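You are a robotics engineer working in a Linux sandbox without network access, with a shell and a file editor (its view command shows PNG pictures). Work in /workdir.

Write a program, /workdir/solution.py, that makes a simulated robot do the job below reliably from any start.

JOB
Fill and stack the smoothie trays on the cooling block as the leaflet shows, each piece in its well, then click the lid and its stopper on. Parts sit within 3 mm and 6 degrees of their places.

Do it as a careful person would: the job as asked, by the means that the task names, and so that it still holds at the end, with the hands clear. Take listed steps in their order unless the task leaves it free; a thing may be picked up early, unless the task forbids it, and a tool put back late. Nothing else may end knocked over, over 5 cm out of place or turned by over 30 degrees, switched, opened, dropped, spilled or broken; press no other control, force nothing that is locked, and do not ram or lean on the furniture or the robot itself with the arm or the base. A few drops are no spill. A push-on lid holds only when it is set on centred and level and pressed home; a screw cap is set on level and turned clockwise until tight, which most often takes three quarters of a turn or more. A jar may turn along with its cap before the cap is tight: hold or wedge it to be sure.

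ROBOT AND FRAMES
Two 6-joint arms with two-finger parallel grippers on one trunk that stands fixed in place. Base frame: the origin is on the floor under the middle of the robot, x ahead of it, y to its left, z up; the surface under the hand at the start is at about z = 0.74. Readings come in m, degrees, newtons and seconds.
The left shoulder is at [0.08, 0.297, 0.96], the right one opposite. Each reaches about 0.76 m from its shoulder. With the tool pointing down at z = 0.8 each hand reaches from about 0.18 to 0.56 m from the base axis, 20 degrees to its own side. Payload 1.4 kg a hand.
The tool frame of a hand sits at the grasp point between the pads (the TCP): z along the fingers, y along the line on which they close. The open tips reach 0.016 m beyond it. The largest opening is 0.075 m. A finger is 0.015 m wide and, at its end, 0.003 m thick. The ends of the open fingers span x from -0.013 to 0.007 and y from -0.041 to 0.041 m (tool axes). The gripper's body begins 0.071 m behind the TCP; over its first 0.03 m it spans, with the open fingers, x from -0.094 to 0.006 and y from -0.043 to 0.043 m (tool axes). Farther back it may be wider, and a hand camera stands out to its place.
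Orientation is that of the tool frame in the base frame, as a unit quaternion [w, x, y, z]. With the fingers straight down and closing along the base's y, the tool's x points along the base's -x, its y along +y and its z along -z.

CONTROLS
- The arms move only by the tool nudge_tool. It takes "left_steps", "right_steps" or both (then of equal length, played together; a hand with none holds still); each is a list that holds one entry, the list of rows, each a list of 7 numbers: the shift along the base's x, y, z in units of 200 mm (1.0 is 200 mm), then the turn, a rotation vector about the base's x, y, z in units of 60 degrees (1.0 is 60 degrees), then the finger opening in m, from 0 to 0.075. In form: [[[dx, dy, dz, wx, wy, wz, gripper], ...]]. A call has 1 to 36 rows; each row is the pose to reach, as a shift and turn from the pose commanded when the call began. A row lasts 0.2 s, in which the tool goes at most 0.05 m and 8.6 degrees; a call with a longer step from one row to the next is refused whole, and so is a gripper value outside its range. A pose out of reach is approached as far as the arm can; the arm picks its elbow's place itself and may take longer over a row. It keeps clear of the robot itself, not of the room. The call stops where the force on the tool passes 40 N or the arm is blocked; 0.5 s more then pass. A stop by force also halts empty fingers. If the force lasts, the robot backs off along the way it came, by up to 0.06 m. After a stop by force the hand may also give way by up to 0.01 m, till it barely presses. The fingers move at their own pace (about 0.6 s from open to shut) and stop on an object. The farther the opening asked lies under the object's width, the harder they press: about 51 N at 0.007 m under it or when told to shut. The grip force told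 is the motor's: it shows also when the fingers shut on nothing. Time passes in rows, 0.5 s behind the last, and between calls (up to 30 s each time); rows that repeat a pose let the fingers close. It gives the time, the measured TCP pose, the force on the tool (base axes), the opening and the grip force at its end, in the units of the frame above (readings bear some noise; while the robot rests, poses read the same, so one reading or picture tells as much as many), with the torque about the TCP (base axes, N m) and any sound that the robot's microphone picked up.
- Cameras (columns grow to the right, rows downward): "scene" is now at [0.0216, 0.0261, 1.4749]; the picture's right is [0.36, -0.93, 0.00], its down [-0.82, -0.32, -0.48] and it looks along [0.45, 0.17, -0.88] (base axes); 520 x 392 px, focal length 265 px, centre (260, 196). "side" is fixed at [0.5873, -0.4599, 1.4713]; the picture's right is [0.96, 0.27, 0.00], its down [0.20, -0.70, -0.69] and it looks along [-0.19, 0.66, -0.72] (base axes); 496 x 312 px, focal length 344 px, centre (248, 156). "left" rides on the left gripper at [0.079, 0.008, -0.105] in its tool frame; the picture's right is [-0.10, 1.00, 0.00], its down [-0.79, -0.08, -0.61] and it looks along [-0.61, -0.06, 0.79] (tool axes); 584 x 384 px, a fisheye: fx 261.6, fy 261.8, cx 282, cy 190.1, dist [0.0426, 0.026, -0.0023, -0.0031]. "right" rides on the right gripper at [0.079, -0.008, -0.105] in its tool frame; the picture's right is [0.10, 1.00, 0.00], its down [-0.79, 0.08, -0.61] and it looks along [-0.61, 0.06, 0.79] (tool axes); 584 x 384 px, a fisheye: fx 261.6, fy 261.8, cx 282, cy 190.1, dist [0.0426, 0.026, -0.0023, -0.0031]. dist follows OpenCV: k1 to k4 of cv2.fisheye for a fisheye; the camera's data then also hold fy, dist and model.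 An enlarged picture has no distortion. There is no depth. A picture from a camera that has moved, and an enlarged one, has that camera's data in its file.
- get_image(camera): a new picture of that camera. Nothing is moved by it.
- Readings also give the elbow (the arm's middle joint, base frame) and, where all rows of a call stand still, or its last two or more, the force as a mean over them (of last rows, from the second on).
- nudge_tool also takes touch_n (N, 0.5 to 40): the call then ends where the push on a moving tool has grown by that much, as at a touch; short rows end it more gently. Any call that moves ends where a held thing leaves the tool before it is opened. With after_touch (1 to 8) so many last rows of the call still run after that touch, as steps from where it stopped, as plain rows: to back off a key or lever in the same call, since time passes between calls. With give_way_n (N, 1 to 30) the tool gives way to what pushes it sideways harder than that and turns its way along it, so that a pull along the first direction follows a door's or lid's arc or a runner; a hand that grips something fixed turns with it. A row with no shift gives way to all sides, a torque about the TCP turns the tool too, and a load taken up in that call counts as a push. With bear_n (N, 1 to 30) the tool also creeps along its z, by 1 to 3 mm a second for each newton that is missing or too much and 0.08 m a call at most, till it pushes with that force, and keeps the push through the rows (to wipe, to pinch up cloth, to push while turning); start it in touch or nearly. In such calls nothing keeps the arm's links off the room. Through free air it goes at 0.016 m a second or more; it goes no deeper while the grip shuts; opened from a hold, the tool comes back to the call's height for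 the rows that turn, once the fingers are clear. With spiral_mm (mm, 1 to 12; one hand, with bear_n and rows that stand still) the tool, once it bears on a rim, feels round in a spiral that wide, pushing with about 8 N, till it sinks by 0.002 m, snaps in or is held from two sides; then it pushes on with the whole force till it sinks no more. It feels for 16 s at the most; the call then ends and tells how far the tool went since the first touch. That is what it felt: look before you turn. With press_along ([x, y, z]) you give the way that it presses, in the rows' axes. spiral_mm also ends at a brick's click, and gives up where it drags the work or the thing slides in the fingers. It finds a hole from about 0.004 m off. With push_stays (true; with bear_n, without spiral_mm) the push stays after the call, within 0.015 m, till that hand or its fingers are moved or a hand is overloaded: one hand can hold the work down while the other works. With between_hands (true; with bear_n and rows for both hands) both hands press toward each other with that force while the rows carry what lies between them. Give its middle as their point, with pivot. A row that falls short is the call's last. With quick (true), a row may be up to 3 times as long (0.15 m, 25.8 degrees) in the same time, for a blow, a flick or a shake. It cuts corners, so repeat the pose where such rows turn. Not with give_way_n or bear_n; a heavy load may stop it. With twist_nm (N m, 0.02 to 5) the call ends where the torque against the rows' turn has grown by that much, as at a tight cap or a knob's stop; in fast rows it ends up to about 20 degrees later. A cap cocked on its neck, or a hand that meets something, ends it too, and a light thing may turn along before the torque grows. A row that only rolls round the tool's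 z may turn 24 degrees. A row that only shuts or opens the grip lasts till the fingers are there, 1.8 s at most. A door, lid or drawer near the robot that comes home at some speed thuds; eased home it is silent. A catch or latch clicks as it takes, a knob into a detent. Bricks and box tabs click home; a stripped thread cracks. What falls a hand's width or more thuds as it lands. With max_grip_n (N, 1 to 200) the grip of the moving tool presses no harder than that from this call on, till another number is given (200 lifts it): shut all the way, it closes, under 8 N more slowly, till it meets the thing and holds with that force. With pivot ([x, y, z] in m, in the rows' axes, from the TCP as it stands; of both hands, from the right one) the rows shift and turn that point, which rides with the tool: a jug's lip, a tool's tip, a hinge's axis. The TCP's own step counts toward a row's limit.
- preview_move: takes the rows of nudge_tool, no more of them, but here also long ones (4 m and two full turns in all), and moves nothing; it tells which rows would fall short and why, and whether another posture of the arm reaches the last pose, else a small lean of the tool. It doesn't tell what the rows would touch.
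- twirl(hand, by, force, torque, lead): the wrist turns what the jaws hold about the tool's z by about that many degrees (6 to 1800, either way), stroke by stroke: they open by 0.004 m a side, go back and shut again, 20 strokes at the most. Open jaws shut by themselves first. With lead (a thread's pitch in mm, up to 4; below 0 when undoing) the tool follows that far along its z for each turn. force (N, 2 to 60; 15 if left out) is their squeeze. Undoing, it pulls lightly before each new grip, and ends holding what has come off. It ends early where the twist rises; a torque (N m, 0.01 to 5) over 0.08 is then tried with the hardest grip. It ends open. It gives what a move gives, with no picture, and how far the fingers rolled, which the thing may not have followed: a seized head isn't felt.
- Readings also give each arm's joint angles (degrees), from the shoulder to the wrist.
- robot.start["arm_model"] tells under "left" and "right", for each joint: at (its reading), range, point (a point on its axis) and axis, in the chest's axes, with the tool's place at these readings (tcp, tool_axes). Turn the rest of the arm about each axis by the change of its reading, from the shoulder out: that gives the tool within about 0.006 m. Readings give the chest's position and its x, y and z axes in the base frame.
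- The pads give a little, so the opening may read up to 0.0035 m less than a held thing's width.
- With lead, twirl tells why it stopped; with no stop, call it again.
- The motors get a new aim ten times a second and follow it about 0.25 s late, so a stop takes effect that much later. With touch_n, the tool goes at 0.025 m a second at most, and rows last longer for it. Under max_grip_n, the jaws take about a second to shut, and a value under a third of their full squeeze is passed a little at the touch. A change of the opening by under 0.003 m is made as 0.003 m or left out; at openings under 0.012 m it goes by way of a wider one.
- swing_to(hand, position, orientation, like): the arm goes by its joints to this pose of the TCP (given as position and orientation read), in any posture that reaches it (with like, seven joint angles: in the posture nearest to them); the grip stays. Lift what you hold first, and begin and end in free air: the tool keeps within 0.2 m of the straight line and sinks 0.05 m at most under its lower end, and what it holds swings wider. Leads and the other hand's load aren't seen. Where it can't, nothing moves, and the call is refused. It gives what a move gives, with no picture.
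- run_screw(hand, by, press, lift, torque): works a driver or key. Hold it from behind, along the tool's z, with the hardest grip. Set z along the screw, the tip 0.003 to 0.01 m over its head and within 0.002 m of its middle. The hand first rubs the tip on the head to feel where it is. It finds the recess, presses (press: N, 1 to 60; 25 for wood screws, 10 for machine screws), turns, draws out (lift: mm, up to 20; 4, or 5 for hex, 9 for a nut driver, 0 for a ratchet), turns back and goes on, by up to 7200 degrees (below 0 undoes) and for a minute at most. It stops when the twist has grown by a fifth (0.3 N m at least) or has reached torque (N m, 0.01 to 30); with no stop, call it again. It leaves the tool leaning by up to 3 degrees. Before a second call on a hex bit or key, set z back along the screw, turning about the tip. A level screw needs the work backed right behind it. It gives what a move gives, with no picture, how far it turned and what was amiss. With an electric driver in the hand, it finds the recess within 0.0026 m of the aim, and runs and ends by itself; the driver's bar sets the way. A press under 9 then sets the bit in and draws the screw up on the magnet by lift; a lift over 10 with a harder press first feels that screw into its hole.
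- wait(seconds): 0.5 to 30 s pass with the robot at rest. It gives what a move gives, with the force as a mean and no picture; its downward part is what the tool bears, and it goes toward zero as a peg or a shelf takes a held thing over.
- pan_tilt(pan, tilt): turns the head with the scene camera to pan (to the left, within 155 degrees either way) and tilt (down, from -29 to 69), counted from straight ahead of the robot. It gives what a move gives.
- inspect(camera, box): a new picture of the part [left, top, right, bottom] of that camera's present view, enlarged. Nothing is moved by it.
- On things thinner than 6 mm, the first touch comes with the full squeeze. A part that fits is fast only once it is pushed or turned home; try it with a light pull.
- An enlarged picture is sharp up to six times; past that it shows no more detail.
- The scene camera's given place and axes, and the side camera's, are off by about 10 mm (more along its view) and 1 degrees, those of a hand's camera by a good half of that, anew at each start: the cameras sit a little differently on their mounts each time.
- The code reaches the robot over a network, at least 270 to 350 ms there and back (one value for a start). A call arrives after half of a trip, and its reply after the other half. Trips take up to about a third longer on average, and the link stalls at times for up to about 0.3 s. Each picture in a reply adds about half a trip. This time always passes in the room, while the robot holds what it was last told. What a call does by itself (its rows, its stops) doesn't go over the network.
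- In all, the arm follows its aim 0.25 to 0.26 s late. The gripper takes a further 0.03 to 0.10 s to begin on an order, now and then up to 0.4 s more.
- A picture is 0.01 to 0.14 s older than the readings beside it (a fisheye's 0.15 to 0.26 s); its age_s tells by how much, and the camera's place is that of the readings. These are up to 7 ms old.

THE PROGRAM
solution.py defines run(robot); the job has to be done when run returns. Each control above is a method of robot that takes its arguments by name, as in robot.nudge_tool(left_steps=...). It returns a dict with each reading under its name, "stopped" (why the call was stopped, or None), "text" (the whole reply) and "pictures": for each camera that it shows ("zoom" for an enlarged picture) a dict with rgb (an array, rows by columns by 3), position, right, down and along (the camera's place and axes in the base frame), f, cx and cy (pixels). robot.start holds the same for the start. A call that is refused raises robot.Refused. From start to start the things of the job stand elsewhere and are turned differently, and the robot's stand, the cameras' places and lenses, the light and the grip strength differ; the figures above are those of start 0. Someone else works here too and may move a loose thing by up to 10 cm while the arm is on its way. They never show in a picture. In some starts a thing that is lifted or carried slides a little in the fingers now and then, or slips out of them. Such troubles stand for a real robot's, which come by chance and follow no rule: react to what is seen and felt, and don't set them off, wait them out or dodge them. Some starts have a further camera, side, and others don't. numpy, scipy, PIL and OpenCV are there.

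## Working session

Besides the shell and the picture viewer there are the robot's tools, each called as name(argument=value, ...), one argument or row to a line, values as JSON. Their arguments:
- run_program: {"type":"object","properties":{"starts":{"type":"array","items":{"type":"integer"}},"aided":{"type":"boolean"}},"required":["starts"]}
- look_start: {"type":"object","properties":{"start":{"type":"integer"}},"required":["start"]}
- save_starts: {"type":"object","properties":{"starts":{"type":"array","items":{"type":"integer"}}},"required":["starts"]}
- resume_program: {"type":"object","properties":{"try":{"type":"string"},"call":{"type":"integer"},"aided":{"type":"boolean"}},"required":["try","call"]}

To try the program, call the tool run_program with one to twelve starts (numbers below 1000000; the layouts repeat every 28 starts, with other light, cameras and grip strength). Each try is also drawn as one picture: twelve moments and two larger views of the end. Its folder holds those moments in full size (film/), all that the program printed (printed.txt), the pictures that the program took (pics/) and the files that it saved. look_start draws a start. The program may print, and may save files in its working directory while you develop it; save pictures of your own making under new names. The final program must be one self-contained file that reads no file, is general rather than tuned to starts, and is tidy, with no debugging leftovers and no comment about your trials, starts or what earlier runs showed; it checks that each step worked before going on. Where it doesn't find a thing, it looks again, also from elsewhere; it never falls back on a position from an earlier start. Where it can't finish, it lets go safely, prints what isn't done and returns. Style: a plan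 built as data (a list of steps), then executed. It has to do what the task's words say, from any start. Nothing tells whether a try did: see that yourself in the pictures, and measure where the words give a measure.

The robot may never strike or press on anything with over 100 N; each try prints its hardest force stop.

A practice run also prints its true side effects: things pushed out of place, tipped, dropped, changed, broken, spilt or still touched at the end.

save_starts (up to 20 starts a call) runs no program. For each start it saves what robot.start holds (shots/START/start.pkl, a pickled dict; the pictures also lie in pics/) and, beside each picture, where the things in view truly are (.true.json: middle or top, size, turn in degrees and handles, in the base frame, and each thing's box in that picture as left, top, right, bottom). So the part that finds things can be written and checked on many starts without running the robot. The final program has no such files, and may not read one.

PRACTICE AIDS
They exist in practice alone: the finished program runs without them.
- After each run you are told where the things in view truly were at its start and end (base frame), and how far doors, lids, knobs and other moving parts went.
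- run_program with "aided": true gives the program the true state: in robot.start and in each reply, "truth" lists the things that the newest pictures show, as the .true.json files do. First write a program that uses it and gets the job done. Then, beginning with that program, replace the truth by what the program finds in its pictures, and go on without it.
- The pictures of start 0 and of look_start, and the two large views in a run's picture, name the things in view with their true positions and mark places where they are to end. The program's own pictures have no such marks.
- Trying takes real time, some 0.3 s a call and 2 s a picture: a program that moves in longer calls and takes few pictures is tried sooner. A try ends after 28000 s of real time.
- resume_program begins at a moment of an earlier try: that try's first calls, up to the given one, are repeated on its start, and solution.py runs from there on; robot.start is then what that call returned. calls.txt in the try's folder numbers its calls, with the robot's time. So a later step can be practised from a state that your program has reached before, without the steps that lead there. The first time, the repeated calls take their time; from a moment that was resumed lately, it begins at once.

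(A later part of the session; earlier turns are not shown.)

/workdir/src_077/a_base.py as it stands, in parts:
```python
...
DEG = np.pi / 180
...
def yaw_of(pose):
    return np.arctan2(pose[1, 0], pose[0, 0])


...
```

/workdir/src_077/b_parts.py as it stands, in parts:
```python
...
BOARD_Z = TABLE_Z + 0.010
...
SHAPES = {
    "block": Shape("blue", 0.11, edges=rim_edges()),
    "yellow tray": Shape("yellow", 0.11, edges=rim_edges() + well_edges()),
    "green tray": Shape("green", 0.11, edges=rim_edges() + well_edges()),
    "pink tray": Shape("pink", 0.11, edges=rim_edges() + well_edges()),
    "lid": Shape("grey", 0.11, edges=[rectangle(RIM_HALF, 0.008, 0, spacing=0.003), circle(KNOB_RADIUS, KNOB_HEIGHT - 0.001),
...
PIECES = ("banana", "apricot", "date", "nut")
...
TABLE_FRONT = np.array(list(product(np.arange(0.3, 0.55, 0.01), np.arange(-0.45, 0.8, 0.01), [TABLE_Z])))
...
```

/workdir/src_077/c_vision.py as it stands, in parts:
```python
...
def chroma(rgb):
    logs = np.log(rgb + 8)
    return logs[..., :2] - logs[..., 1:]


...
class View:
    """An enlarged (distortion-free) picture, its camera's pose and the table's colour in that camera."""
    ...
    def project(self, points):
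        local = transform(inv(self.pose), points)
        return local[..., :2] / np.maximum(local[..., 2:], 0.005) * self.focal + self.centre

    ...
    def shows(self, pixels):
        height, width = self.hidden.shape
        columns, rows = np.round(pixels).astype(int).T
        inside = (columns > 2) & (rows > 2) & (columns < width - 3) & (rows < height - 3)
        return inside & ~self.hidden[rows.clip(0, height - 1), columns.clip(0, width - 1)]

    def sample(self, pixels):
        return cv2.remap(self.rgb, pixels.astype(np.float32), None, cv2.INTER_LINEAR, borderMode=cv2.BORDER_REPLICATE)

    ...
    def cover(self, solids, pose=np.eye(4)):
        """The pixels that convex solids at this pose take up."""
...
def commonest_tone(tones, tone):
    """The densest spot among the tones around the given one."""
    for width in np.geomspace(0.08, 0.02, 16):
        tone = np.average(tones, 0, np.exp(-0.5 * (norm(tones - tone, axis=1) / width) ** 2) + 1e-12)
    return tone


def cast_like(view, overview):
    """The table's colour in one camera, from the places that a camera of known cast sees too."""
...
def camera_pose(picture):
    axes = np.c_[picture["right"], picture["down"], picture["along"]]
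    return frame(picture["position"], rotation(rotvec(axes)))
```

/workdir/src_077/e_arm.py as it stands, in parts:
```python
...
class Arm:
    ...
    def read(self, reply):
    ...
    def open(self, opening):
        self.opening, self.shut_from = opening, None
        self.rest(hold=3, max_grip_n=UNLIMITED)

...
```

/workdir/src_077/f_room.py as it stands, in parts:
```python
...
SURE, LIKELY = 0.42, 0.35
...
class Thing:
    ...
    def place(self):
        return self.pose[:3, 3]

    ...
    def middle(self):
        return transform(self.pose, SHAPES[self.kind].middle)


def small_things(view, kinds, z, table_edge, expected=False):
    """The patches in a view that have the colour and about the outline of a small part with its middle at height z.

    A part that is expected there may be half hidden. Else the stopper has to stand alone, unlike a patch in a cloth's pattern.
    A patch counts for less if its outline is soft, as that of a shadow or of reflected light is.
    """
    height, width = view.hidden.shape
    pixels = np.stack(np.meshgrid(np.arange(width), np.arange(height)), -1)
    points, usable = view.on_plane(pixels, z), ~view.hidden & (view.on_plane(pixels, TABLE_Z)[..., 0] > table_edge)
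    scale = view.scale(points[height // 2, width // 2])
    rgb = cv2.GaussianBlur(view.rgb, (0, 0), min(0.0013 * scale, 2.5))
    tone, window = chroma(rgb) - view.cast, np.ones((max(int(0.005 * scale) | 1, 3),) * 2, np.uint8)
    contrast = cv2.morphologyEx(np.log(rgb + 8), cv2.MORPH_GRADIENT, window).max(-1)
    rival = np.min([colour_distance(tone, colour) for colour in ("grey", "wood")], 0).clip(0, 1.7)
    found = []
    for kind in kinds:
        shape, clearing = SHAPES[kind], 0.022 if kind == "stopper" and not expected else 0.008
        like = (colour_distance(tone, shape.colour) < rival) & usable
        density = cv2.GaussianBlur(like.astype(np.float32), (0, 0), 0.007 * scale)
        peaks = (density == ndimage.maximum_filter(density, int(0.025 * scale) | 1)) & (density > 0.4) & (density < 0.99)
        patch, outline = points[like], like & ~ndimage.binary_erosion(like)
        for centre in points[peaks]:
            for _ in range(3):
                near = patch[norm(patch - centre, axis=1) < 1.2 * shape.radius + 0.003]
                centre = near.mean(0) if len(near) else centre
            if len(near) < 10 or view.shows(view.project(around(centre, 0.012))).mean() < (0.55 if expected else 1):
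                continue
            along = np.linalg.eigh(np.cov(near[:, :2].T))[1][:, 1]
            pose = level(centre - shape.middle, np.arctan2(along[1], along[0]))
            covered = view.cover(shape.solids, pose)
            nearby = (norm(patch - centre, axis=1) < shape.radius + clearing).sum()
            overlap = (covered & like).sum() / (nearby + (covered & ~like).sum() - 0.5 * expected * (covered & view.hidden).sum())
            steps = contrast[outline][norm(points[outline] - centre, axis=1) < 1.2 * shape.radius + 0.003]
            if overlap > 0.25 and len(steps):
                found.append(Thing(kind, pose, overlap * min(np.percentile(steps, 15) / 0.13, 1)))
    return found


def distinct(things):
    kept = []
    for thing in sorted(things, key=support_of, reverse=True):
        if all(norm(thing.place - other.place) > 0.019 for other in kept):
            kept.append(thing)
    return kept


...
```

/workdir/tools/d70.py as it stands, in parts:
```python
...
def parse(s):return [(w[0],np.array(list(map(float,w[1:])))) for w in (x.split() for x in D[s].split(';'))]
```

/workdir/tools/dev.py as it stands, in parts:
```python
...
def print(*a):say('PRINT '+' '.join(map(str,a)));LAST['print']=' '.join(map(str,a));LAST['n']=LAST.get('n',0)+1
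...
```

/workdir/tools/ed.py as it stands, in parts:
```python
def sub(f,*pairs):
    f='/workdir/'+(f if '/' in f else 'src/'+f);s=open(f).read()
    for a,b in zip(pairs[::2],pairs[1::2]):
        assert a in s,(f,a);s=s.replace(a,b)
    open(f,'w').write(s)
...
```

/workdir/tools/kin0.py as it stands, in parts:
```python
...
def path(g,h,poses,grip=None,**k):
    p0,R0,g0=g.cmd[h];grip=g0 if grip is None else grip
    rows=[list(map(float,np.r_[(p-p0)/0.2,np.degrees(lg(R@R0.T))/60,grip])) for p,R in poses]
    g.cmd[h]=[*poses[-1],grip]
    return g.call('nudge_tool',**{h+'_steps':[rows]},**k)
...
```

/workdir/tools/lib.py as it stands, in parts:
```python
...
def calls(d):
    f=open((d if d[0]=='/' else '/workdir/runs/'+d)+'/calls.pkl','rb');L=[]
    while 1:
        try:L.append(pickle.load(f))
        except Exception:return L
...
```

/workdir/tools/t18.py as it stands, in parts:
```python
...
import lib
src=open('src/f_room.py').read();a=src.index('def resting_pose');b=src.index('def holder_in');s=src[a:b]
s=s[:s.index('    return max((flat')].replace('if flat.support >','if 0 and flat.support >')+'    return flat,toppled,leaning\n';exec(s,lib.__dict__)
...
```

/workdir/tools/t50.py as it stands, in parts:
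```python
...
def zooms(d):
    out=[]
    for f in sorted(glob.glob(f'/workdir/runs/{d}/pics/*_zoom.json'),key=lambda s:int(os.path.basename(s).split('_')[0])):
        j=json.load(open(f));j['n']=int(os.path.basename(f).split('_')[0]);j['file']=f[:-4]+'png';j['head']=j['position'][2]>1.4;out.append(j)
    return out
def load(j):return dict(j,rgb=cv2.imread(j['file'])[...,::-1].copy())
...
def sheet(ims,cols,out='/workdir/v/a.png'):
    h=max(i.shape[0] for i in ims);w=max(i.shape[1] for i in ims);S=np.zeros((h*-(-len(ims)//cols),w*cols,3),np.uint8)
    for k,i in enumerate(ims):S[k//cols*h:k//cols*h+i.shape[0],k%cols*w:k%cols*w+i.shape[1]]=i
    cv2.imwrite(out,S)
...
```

```bash
cd /workdir; tools/r <<'E'
from ed import *
sub('f_room.py','''def small_things(view, kinds, z, table_edge, expected=False):
''','''def shares(like, points, centres, reach):
    """Each centre with the pixels that may belong to it: all that are alike and, next to another centre, those nearest to it."""
    for index, centre in enumerate(centres):
        yield centre, like
        if (norm(centres - centre, axis=1) < reach).sum() > 1:
            own = like.copy()
            own[like] = norm(points[like][:, None] - centres, axis=2).argmin(1) == index
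            yield centre, own


def small_things(view, kinds, z, table_edge, expected=False):
''','''        patch, outline = points[like], like & ~ndimage.binary_erosion(like)
        for centre in points[peaks]:
            for _ in range(3):
''','''        outline = like & ~ndimage.binary_erosion(like)
        for centre, own in shares(like, points, points[peaks], 2.2 * shape.radius * (kind in PIECES)):
            patch = points[own]
            for _ in range(3):
''','''            overlap = (covered & like).sum() / (nearby + (covered & ~like).sum()''','''            overlap = (covered & own).sum() / (nearby + (covered & ~own).sum()''')
E
diff src/f_room.py src_077/f_room.py; cat tools/t19.py | head -20; cat tools/r; cat tools/build.py | head -30; grep -n "^PIECES\|^LONG\|^ROUND\|^SMALL" src/*.py; grep -n '"nut"\|"date"\|"banana"\|"apricot"' src/b_parts.py
```

```text
28,37d27
< def shares(like, points, centres, reach):
<     """Each centre with the pixels that may belong to it: all that are alike and, next to another centre, those nearest to it."""
<     for index, centre in enumerate(centres):
<         yield centre, like
<         if (norm(centres - centre, axis=1) < reach).sum() > 1:
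<             own = like.copy()
<             own[like] = norm(points[like][:, None] - centres, axis=2).argmin(1) == index
<             yield centre, own
< 
< 
58,60c48,49
<         outline = like & ~ndimage.binary_erosion(like)
<         for centre, own in shares(like, points, points[peaks], 2.2 * shape.radius * (kind in PIECES)):
<             patch = points[own]
---
>         patch, outline = points[like], like & ~ndimage.binary_erosion(like)
>         for centre in points[peaks]:
70c59
<             overlap = (covered & own).sum() / (nearby + (covered & ~own).sum() - 0.5 * expected * (covered & view.hidden).sum())
---
>             overlap = (covered & like).sum() / (nearby + (covered & ~like).sum() - 0.5 * expected * (covered & view.hidden).sum())
from lib import *
from types import SimpleNamespace as NS
def world(st):
    room=object.__new__(Room);room.__dict__.update({k:v for k,v in st['room'].items() if k!='table_edge'});room.phantoms=[];room.block_top=st['room'].get('block_top',.77);room.relays=st['room'].get('relays',st['room'].get('half_righted',[]));room.things=[Thing(*t) for t in st['things']];arms=[]
    for side,v in zip(ARM_BASES,st['arms']):c=Calibration(ARM_BASES[side],v[2]);c.values=v[0];arms.append(NS(side=side,calibration=c))
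    return room,arms
if __name__=='__main__':
 for d in sys.argv[1:]:
  C,N=notes(d)
  for n,k in N:
    if 'state' in k:st=k['state']
    if k.get('msg','').startswith('===') :s0=st
    if k.get('who')=='resting':last=k
    if (k.get('msg','').startswith('approach') or 'within reach' in k.get('msg','')) and 'tray' not in k['msg'].split(' at ')[0].split(':')[-1] and tilt_of(last['pose'])>TOPPLED:
        room,arms=world(s0);th=min(room.all(last['kind']),key=lambda t:norm(t.place-last['pose'][:3,3]));th.pose=room.top_up(last['pose']);out=''
        for it in range(4):
            g=min((best_grasp(a,Terrain(room,th),th,None,[]) for a in arms),key=lambda g:g.cost);room.things.remove(th)
            P,c=relay_poses(g,room);c=c+pose_costs(g.arm,Terrain(room),P@g.hold,g.opening);p=P[c.argmin()]
            out+=f' {np.arccos(th.pose[2,2])/DEG:.0f} [{g.arm.side[0]} w{g.width*1e3:.0f} c{g.cost:.0f} l{tilt_of(g.pose)/DEG:.0f} -> ({p[0,3]:.2f},{p[1,3]:.2f}) c{c.min():.0f} l{tilt_of(p@g.hold)/DEG:.0f}]';th.pose=p;room.things.append(th)
            if tilt_of(p)<45*DEG:break
#!/bin/bash
# run python (stdin or file) with tools on the path, from /workdir
cd /workdir; export PYTHONPATH=$PYTHONPATH:/workdir/tools OMP_NUM_THREADS=1 OPENBLAS_NUM_THREADS=1; exec python3 "${@:--}"
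# tools/r tools/build.py [dev.py ...] : concatenate src/ (+ optional dev files) into solution.py
import glob,sys
open('/workdir/solution.py','w').write('\n'.join(open(f).read() for f in sorted(glob.glob('/workdir/src/[a-z]_*.py'))+sys.argv[1:]))
src/b_parts.py:92:PIECES = ("banana", "apricot", "date", "nut")
src/b_parts.py:93:SMALL = (*PIECES, "stopper")
src/b_parts.py:94:LONG = ("date", "nut")
src/b_parts.py:95:ROUND = ("banana", "apricot", "stopper")
src/g_plan.py:78:LONG_WIDTH, SLANT_WIDTH, FLANGE_WIDTH, OVER_RIDGE = 0.040, 0.0172, 0.022, 0.0025
21:    "banana": ((0.08, 0.17), (0.14, 0.42), 0.04),
22:    "nut": ((0.27, 0.22), (0.42, 0.41), 0.04),
23:    "apricot": ((0.56, 0.48), (0.68, 1.08), 0.08),
24:    "date": ((0.22, 0.0), (0.46, 0.12), 0.055),
80:    "banana": Shape("banana", 0.018, [lathe(mirrored([(0.0149, 0.0077), (0.0132, 0.010)]))],
82:    "apricot": Shape("apricot", 0.017, [lathe(mirrored([(0.015, 0.001), (0.0143, 0.0038), (0.0108, 0.008)]))], [], 0.0003),
83:    "date": Shape("date", 0.021, [OBLONG * [1, 0.955, 1]], [], 0.0003),
84:    "nut": Shape("nut", 0.021, [OBLONG * 1.005], [], 0.0003),
92:PIECES = ("banana", "apricot", "date", "nut")
94:LONG = ("date", "nut")
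95:ROUND = ("banana", "apricot", "stopper")
97:TOPPLED_REST = {"banana": [79], "apricot": [75], "date": [64], "nut": [64], "stopper": [40, 109]}
```

```bash
cd /workdir; cat tools/lib.py | head -20; cat > tools/t72.py <<'E'
from t50 import *
import time
src=open('/workdir/src_077/f_room.py').read();a=src.index('def small_things');b=src.index('def distinct')
ns=dict(globals());exec(src[a:b],ns);old=ns['small_things']
def both(j,cast,expected,kinds=PIECES,z=None):
    v=View(load(j),camera_pose(j),np.array(cast));z=BOARD_Z+.008 if z is None else z
    t=time.time();o=distinct(old(v,kinds,z,0.2,expected));t1=time.time();n=distinct(small_things(v,kinds,z,0.2,expected));return v,o,n,(t1-t,time.time()-t1)
def draw(v,j,things,scale=1):
    im=cv2.imread(j['file'])
    for t in things:
        if t.support<.3:continue
        m=v.cover(SHAPES[t.kind].solids,t.pose).astype(np.uint8);cv2.drawContours(im,cv2.findContours(m,0,1)[0],-1,(0,255,0),1)
        cv2.putText(im,'%s%.2f'%(t.kind[0],t.support),tuple(int(x) for x in v.project(t.middle)),0,.5,(0,0,255),2)
    return cv2.resize(im,None,fx=scale,fy=scale,interpolation=cv2.INTER_AREA)
if __name__=='__main__':
    J={j['n']:j for j in zooms('077_start78455')};ims=[]
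    for n in (565,566,567,597,694,601,697,797):
        v,o,nw,t=both(J[n],[-.04,.04],n not in (565,566,567))
        f=lambda L:[(x.kind[0],np.round(x.middle[:2],3).tolist(),round(yaw_of(x.pose)/DEG)%180,round(float(x.support),2)) for x in L if x.kind=='nut']
        print(n,'old',f(o),'\n    new',f(nw),np.round(t,2));ims.append(draw(v,J[n],nw,.8))
    sheet(ims,4)
E
tools/r tools/t72.py
```

```text
import glob,pickle,sys,time,json
for _f in sorted(glob.glob('/workdir/src/[a-z]_*.py')): exec(compile(open(_f).read(),_f,'exec'))
from mont import mont
np.set_printoptions(precision=2,suppress=True,linewidth=190)
CAST=np.array([-.055,.04])
def draw(view,shape,pose,im=None,col=(255,255,255)):
    if im is None: im=view.rgb[...,::-1].clip(0,255).astype(np.uint8).copy()
    P,N=samples(view,shape,pose)
    for u in view.project(P):cv2.circle(im,tuple(np.round(u).astype(int)),0,col,-1)
    return im
def crop(im,uv,r,size=240):
    M=np.array([[1,0,r-uv[0]],[0,1,r-uv[1]]],float)*size/(2*r);return cv2.warpAffine(im,M,(size,size))
def toolT(r,h):
    q=r[h+'_orientation'];return frame(r[h+'_position'],Rotation.from_quat([*q[1:],q[0]]).as_matrix())
def survey_logs():
    for f in sorted(glob.glob('/workdir/runs/007_*/log.pkl')):
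        log=pickle.load(open(f,'rb'));Zs=[]
        for n,kw,r,c in log:
            if 'left_position' in r:last=r
            if n=='get_image':tr=r['truth']
565 old [('n', [0.274, -0.052], 90, 0.68), ('n', [0.274, -0.176], 90, 0.67), ('n', [0.274, -0.144], 90, 0.66), ('n', [0.274, 0.308], 89, 0.66), ('n', [0.273, 0.254], 90, 0.65), ('n', [0.23, -0.291], 121, 0.64), ('n', [0.274, -0.109], 90, 0.64), ('n', [0.273, 0.363], 92, 0.63), ('n', [0.273, 0.204], 90, 0.62), ('n', [0.273, 0.046], 92, 0.62), ('n', [0.273, 0.386], 90, 0.62), ('n', [0.273, 0.226], 89, 0.61), ('n', [0.228, 0.526], 70, 0.61), ('n', [0.273, 0.174], 90, 0.61), ('n', [0.274, -0.013], 91, 0.6), ('n', [0.272, 0.103], 90, 0.59), ('n', [0.272, 0.142], 88, 0.59), ('n', [0.483, -0.167], 87, 0.44), ('n', [0.217, -0.269], 122, 0.37), ('n', [0.423, 0.428], 3, 0.25), ('n', [0.346, 0.552], 89, 0.21), ('n', [0.393, 0.425], 10, 0.19)] 
    new [('n', [0.489, -0.185], 175, 0.93), ('n', [0.273, 0.26], 91, 0.77), ('n', [0.274, -0.103], 90, 0.76), ('n', [0.274, -0.189], 88, 0.76), ('n', [0.273, 0.358], 91, 0.75), ('n', [0.274, -0.056], 89, 0.74), ('n', [0.482, -0.155], 31, 0.73), ('n', [0.272, 0.099], 90, 0.73), ('n', [0.274, -0.008], 90, 0.72), ('n', [0.274, -0.144], 90, 0.66), ('n', [0.274, 0.308], 89, 0.66), ('n', [0.23, -0.291], 121, 0.64), ('n', [0.273, 0.204], 90, 0.62), ('n', [0.273, 0.046], 92, 0.62), ('n', [0.273, 0.398], 83, 0.62), ('n', [0.273, 0.226], 89, 0.61), ('n', [0.228, 0.526], 70, 0.61), ('n', [0.273, 0.174], 90, 0.61), ('n', [0.273, 0.14], 89, 0.59), ('n', [0.217, -0.269], 122, 0.37), ('n', [0.423, 0.428], 3, 0.25), ('n', [0.346, 0.552], 89, 0.21), ('n', [0.388, 0.425], 2, 0.19)] [0.19 0.31]
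566 old [('n', [0.273, 0.061], 90, 0.68), ('n', [0.273, -0.14], 90, 0.65), ('n', [0.273, -0.16], 89, 0.64), ('n', [0.273, -0.046], 90, 0.64), ('n', [0.273, -0.091], 90, 0.64), ('n', [0.481, -0.167], 93, 0.4)] 
    new [('n', [0.487, -0.185], 176, 0.94), ('n', [0.273, -0.083], 90, 0.74), ('n', [0.48, -0.156], 22, 0.72), ('n', [0.273, 0.061], 90, 0.68), ('n', [0.273, -0.175], 90, 0.68), ('n', [0.273, -0.041], 90, 0.66), ('n', [0.273, -0.14], 90, 0.65), ('n', [0.273, -0.109], 90, 0.64)] [0.16 0.23]
567 old [('n', [0.481, -0.168], 96, 0.39)] 
    new [('n', [0.487, -0.185], 177, 0.94), ('n', [0.479, -0.156], 21, 0.74)] [0.14 0.15]
597 old [('n', [0.481, -0.168], 98, 0.38)] 
    new [('n', [0.487, -0.185], 177, 0.96), ('n', [0.48, -0.156], 20, 0.76)] [0.15 0.18]
694 old [('n', [0.481, -0.168], 98, 0.39)] 
    new [('n', [0.487, -0.185], 177, 0.94), ('n', [0.48, -0.156], 21, 0.76)] [0.15 0.15]
601 old [('n', [0.459, -0.215], 70, 0.35)] 
    new [('n', [0.459, -0.215], 70, 0.35)] [0.36 0.33]
697 old [('n', [0.475, -0.185], 120, 0.41)] 
    new [('n', [0.477, -0.193], 176, 0.89), ('n', [0.468, -0.164], 12, 0.79)] [0.34 0.36]
797 old [('n', [0.505, -0.164], 27, 0.19)] 
    new [('n', [0.504, -0.167], 19, 0.2)] [0.4  0.61]
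```

View /workdir/v/a.png

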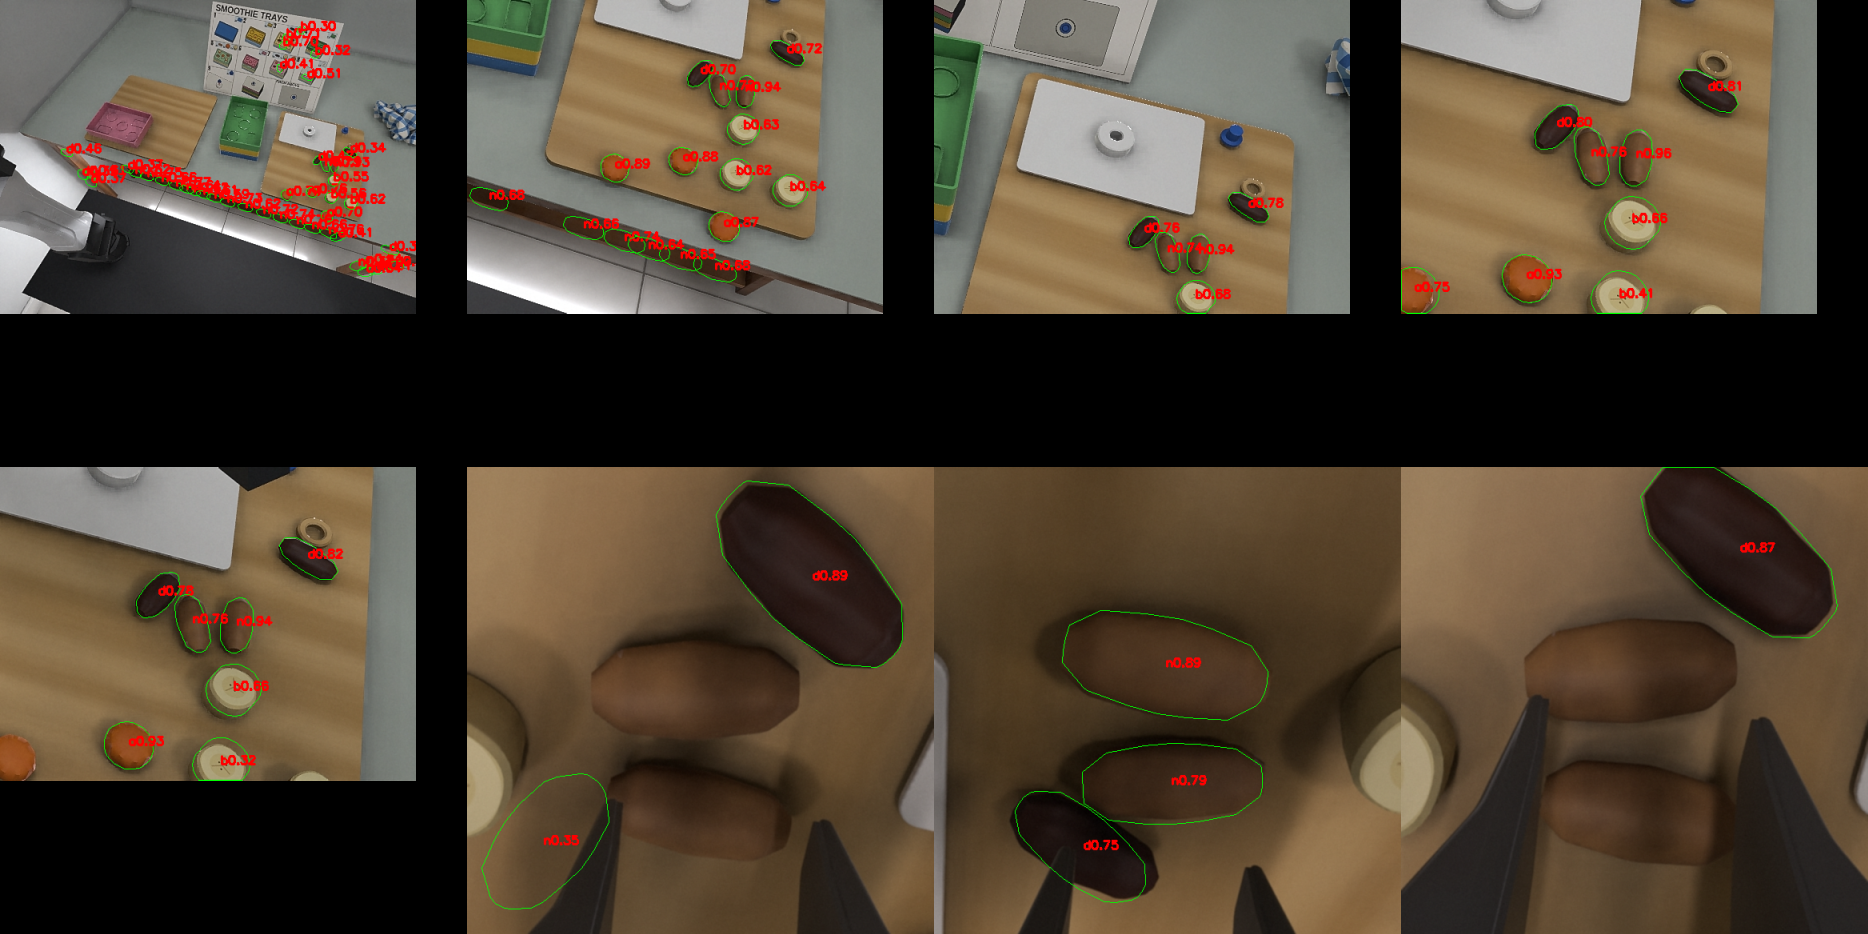

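```bash
cd /workdir; grep -n "def cast_like" -A14 src/*.py; grep -n "def commonest_tone" -A10 src/*.py; grep -n "^TABLE_FRONT\|^BOARD_TO\|^BOARD_HALF" src/*.py; cat > tools/t73.py <<'E'
from t72 import *
import t72,random
def casts(d):
    Zs=zooms(d);ov=next(j for j in Zs if j['head'] and j['f']<450);v=View(load(ov),camera_pose(ov),CAST)
    px=v.project(TABLE_FRONT);v.cast=commonest_tone(chroma(v.sample(px[None])[0][v.shows(px)]),v.cast)
    return Zs,v
def hand_cast(Zs,ov,j):
    side=j.get('camera');H=[k for k in Zs if not k['head']]
    out=[]
    for k in H[:14]:
        w=View(load(k),camera_pose(k),ov.cast)
        try:out.append((k['n'],np.round(k['position'],2),cast_like(w,ov)))
        except Exception as e:out.append((k['n'],repr(e)))
    return out
if __name__=='__main__':
    Zs,ov=casts('077_start78455');print(ov.cast);J={j['n']:j for j in Zs}
    for o in hand_cast(Zs,ov,J[601]):print(o)
    print({k:v for k,v in J[601].items() if k not in('right','down','along')})
    print([l for l in open('/workdir/runs/077_start78455/calls.txt') if l.split()[0].rstrip(':') in('601','697','797')])
E
tools/r tools/t73.py
```

```text
src/c_vision.py:297:def cast_like(view, overview):
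src/c_vision.py-298-    """The table's colour in one camera, from the places that a camera of known cast sees too."""
src/c_vision.py-299-    height, width = view.hidden.shape
src/c_vision.py-300-    pixels = np.mgrid[4:width:8, 4:height:8].reshape(2, -1).T
src/c_vision.py-301-    pixels = pixels[view.shows(pixels)]
src/c_vision.py-302-    others = overview.project(view.on_plane(pixels, BOARD_Z))
src/c_vision.py-303-    here, there = view.sample(pixels[None])[0], overview.sample(others[None])[0]
src/c_vision.py-304-    plain = overview.shows(others) & (overview.likeness(there, "grey") > 0.5) & (here.max(1) < 250)
src/c_vision.py-305-    return overview.cast + commonest_tone(chroma(here[plain]) - chroma(there[plain]), np.zeros(2))
src/c_vision.py-306-
src/c_vision.py-307-
src/c_vision.py-308-def camera_pose(picture):
src/c_vision.py-309-    axes = np.c_[picture["right"], picture["down"], picture["along"]]
src/c_vision.py-310-    return frame(picture["position"], rotation(rotvec(axes)))
src/c_vision.py-311-
src/c_vision.py:290:def commonest_tone(tones, tone):
src/c_vision.py-291-    """The densest spot among the tones around the given one."""
src/c_vision.py-292-    for width in np.geomspace(0.08, 0.02, 16):
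src/c_vision.py-293-        tone = np.average(tones, 0, np.exp(-0.5 * (norm(tones - tone, axis=1) / width) ** 2) + 1e-12)
src/c_vision.py-294-    return tone
src/c_vision.py-295-
src/c_vision.py-296-
src/c_vision.py-297-def cast_like(view, overview):
src/c_vision.py-298-    """The table's colour in one camera, from the places that a camera of known cast sees too."""
src/c_vision.py-299-    height, width = view.hidden.shape
src/c_vision.py-300-    pixels = np.mgrid[4:width:8, 4:height:8].reshape(2, -1).T
src/b_parts.py:132:BOARD_HALF = np.array([0.164, 0.144])
src/b_parts.py:134:BOARD_TO_TABLE_EDGE = 0.040
src/b_parts.py:135:TABLE_FRONT = np.array(list(product(np.arange(0.3, 0.55, 0.01), np.arange(-0.45, 0.8, 0.01), [TABLE_Z])))
[-0.04  0.04]
(11, array([-0.01,  0.46,  1.08]), array([-0.03,  0.06]))
(15, 'ZeroDivisionError("Weights sum to zero, can\'t be normalized")')
(35, array([0.34, 0.51, 0.98]), array([-0.04,  0.04]))
(38, array([0.53, 0.56, 0.96]), array([-0.05,  0.04]))
(41, array([0.51, 0.27, 0.99]), array([-0.04,  0.04]))
(44, array([ 0.44, -0.03,  0.91]), array([-0.04,  0.05]))
(47, array([0.54, 0.05, 0.92]), array([-0.04,  0.04]))
(58, array([ 0.56, -0.19,  0.95]), array([0.  , 0.05]))
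(60, array([ 0.47, -0.15,  0.92]), array([0.  , 0.05]))
(63, array([ 0.49, -0.05,  0.94]), array([0.  , 0.05]))
(80, array([0.5 , 0.54, 0.9 ]), array([-0.05,  0.04]))
(92, array([0.5 , 0.55, 0.88]), array([0.08, 0.08]))
(96, array([0.38, 0.05, 0.9 ]), array([-0.05,  0.04]))
(103, array([0.38, 0.05, 0.88]), array([-0.05,  0.04]))
{'position': [0.4684, -0.0903, 0.9105], 'f': 1079.0, 'cx': 266.4, 'cy': 508.3, 'age_s': 0.194, 'n': 601, 'file': '/workdir/runs/077_start78455/pics/601_zoom.png', 'head': False}
['601 1128.9 s inspect\n', '697 1328.8 s inspect\n', '797 1535.4 s inspect\n']
```

```bash
cd /workdir; cat > tools/t74.py <<'E'
from t73 import *
part=int(sys.argv[1]);random.seed(part);ims=[];tot=0;t0=time.time();T=np.zeros(2)
if part==0:
    J={j['n']:j for j in zooms('077_start78455')}
    for n in (601,797):
        v,o,nw,t=both(J[n],[0,.05],True);print(n,[(x.kind,round(float(x.support),2)) for x in o],[(x.kind,round(float(x.support),2)) for x in nw]);ims.append(draw(v,J[n],nw,.6))
for d in sorted(glob.glob('/workdir/runs/07[67]_*'))[part::2]:
    d=os.path.basename(d)
    if '78455' in d:continue
    Zs,ov=casts(d);H=[j for j in Zs if j['head']];A=[j for j in Zs if not j['head']]
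    for j in random.sample(H,9)+random.sample(A,4):
        v,o,nw,t=both(j,ov.cast,not j['head']);tot+=1;T+=t
        ok=lambda x:x.support>LIKELY and .305<x.place[0]<.66
        new=[x for x in nw if ok(x) and not any(y.kind==x.kind and norm(y.place-x.place)<.002 and y.support>LIKELY for y in o)]
        gone=[x for x in o if ok(x) and not any(y.kind==x.kind and norm(y.place-x.place)<.002 for y in nw)]
        if new or gone:
            f=lambda L:[(x.kind[0],np.round(x.middle[:2],3).tolist(),round(float(x.support),2)) for x in L]
            print(d[4:],j['n'],'H' if j['head'] else 'A','new',f(new),'gone',f(gone));ims.append(draw(v,j,new,.6));cv2.putText(ims[-1],d[9:]+' '+str(j['n']),(3,14),0,.5,(0,255,255),1)
print(tot,'views',T,time.time()-t0);pickle.dump(ims,open(f'/tmp/i{part}.pkl','wb'))
E
timeout 150 tools/r tools/t74.py 0 > /tmp/o0 2>&1 & timeout 150 tools/r tools/t74.py 1 > /tmp/o1 2>&1; wait; cat /tmp/o0 /tmp/o1 | cut -c1-260; tools/r <<'E'
from t50 import *
ims=pickle.load(open('/tmp/i0.pkl','rb'))+pickle.load(open('/tmp/i1.pkl','rb'));sheet(ims[:30],6)
E
```

```text
601 [('date', 0.9), ('nut', 0.39), ('banana', 0.3)] [('nut', 0.92), ('date', 0.9), ('nut', 0.84), ('banana', 0.3)]
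797 [('date', 0.89), ('nut', 0.33), ('banana', 0.23), ('nut', 0.16)] [('nut', 0.93), ('date', 0.89), ('nut', 0.45), ('nut', 0.24), ('banana', 0.23)]
start51836 844 A new [('d', [0.552, 0.257], 0.67), ('d', [0.543, 0.295], 0.4)] gone [('d', [0.549, 0.269], 0.48)]
start68648 964 A new [('d', [0.505, 0.182], 0.45)] gone []
start71450 537 H new [('b', [0.639, 0.197], 0.39), ('b', [0.633, 0.163], 0.36)] gone [('b', [0.634, 0.171], 0.35)]
start79856 77 H new [('n', [0.4, 0.078], 0.47)] gone []
156 views [29.12 28.89] 64.34819293022156
start56039 849 H new [('d', [0.307, -0.381], 0.47)] gone []
start84059 823 H new [('b', [0.438, 0.109], 0.35)] gone []
start84059 407 H new [('b', [0.634, 0.168], 0.36)] gone []
143 views [26.43 28.25] 61.04049777984619
```

View /workdir/v/a.png

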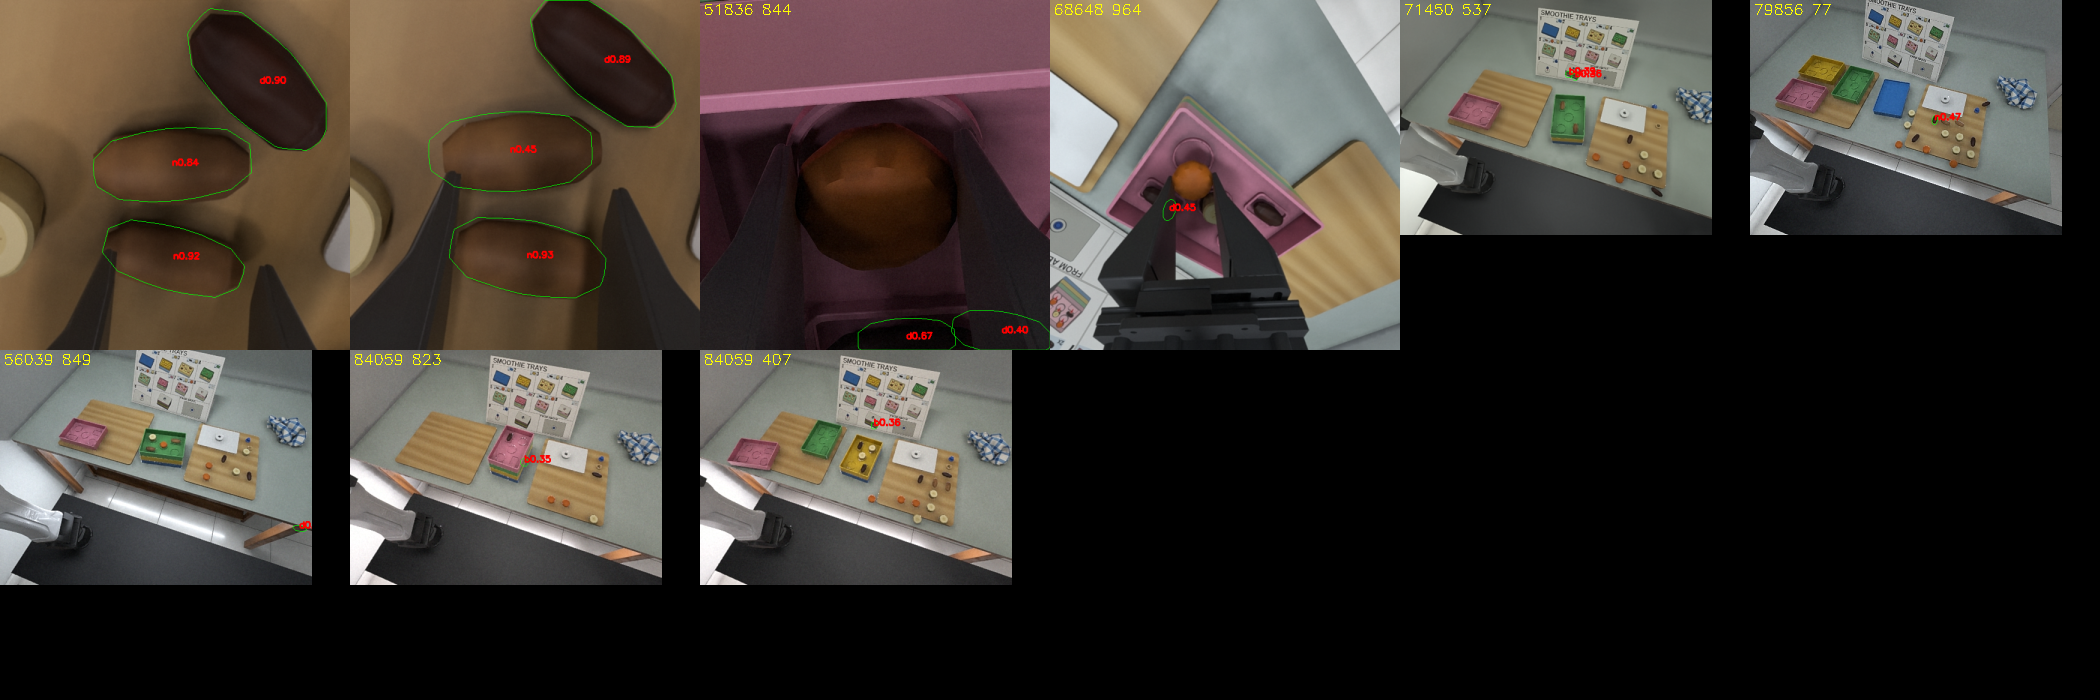

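```bash
cd /workdir; tools/r <<'E'
from ed import *
sub('f_room.py','''            if overlap > 0.25 and len(steps):''','''            if overlap > (0.25 if own is like else 0.6) and len(steps):''',
'''    A patch counts for less if its outline is soft, as that of a shadow or of reflected light is.
''','''    A patch counts for less if its outline is soft, as that of a shadow or of reflected light is.
    A patch may be shared out among like pieces that lie side by side, but then each share has to match well.
''')
E
cat > tools/t75.py <<'E'
from t73 import *
part=int(sys.argv[1]);random.seed(part);ims=[];tot=0
if part==0:
    J={j['n']:j for j in zooms('077_start78455')}
    for n,c in ((566,[-.04,.04]),(567,[-.04,.04]),(694,[-.04,.04]),(697,[-.045,.04]),(601,[0,.05]),(797,[0,.05])):
        v,o,nw,t=both(J[n],c,n>600);print(n,[round(float(x.support),2) for x in nw if x.kind=='nut' and x.place[0]>.3])
for d in sorted(glob.glob('/workdir/runs/07[67]_*'))[part::2]:
    d=os.path.basename(d)
    if '78455' in d:continue
    Zs,ov=casts(d);H=[j for j in Zs if j['head']];end=H[-1];mid=lambda j:np.array([260-j['cx'],196-j['cy']])/j['f']
    S=[j for j in H if .8<j['f']/end['f']<1.02 and norm(mid(j)-mid(end))<.09]
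    for j in random.sample(S,min(len(S),14)):
        v,o,nw,t=both(j,ov.cast,True,z=.77+.075*S.index(j)/len(S));tot+=1
        new=[x for x in nw if x.support>LIKELY and not any(y.kind==x.kind and norm(y.place-x.place)<.002 and y.support>LIKELY for y in o)]
        if new:
            print(d[4:],j['n'],[(x.kind[0],round(float(x.support),2)) for x in new]);ims.append(draw(v,j,new,.6));cv2.putText(ims[-1],d[9:]+' '+str(j['n']),(3,14),0,.5,(0,255,255),1)
print(tot,'views');pickle.dump(ims,open(f'/tmp/i{part}.pkl','wb'))
E
timeout 150 tools/r tools/t75.py 0 > /tmp/o0 2>&1 & timeout 150 tools/r tools/t75.py 1 > /tmp/o1 2>&1; wait; cat /tmp/o0 /tmp/o1 | cut -c1-200; tools/r <<'E'
from t50 import *
ims=pickle.load(open('/tmp/i0.pkl','rb'))+pickle.load(open('/tmp/i1.pkl','rb'))
if ims: sheet(ims[:24],6)
print(len(ims))
E
tools/r tools/lint.py
```

```text
566 [0.94, 0.72]
567 [0.94, 0.74]
694 [0.94, 0.76]
697 [0.83, 0.63, 0.31, 0.27]
601 [0.92, 0.84]
797 [0.93, 0.45, 0.24]
168 views
start53237 1187 [('d', 0.61)]
start53237 1175 [('d', 0.67)]
154 views
2
shadow settle shares
undefined top self
unused {'SIDE'}
```

```bash
cd /workdir; tools/r <<'E'
from ed import *
sub('f_room.py','def shares(like','def portions(like','own in shares(like','own in portions(like','but then each share has','but then each portion has')
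E
tools/r tools/lint.py; tools/r tools/build.py; python3 -c "import ast;ast.parse(open('solution.py').read())"; diff solution.py solution_077.py; tools/r tools/t72.py | sed -n '5,6p'; tools/r <<'E'
from t50 import *
ims=pickle.load(open('/tmp/i0.pkl','rb'))+pickle.load(open('/tmp/i1.pkl','rb'));sheet([cv2.resize(i,None,fx=2,fy=2) for i in ims],2)
E
```

```text
undefined top self
unused {'SIDE'}
962,971d961
< def portions(like, points, centres, reach):
<     """Each centre with the pixels that may belong to it: all that are alike and, next to another centre, those nearest to it."""
<     for index, centre in enumerate(centres):
<         yield centre, like
<         if (norm(centres - centre, axis=1) < reach).sum() > 1:
<             own = like.copy()
<             own[like] = norm(points[like][:, None] - centres, axis=2).argmin(1) == index
<             yield centre, own
< 
< 
977d966
<     A patch may be shared out among like pieces that lie side by side, but then each portion has to match well.
993,995c982,983
<         outline = like & ~ndimage.binary_erosion(like)
<         for centre, own in portions(like, points, points[peaks], 2.2 * shape.radius * (kind in PIECES)):
<             patch = points[own]
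---
>         patch, outline = points[like], like & ~ndimage.binary_erosion(like)
>         for centre in points[peaks]:
1005c993
<             overlap = (covered & own).sum() / (nearby + (covered & ~own).sum() - 0.5 * expected * (covered & view.hidden).sum())
---
>             overlap = (covered & like).sum() / (nearby + (covered & ~like).sum() - 0.5 * expected * (covered & view.hidden).sum())
1007c995
<             if overlap > (0.25 if own is like else 0.6) and len(steps):
---
>             if overlap > 0.25 and len(steps):
567 old [('n', [0.481, -0.168], 96, 0.39)] 
    new [('n', [0.487, -0.185], 177, 0.94), ('n', [0.479, -0.156], 21, 0.74)] [0.22 0.15]
```

View /workdir/v/a.png

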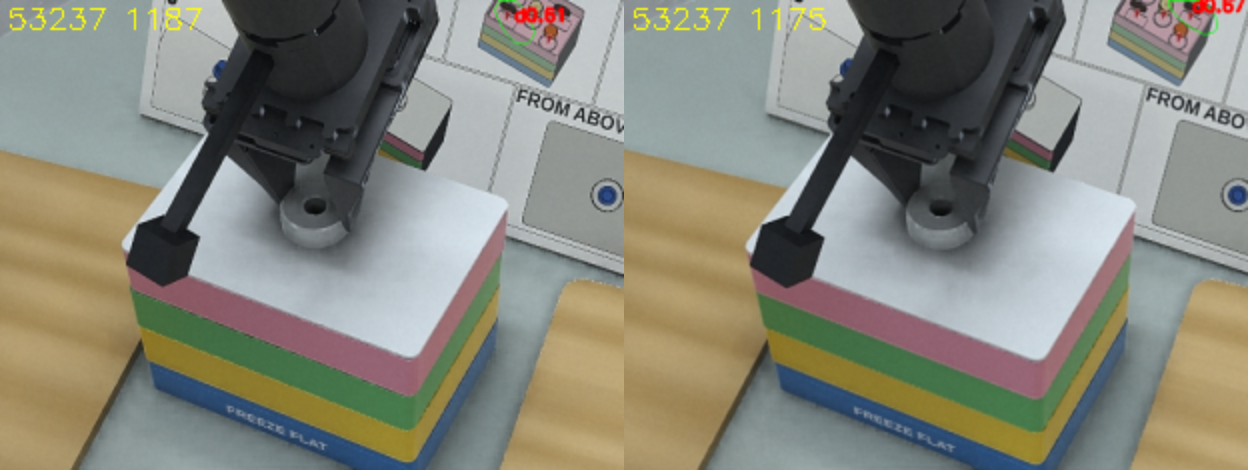

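```bash
cd /workdir; cp solution.py solution_078.py; cp -r src src_078
```

```text
(no output)
```

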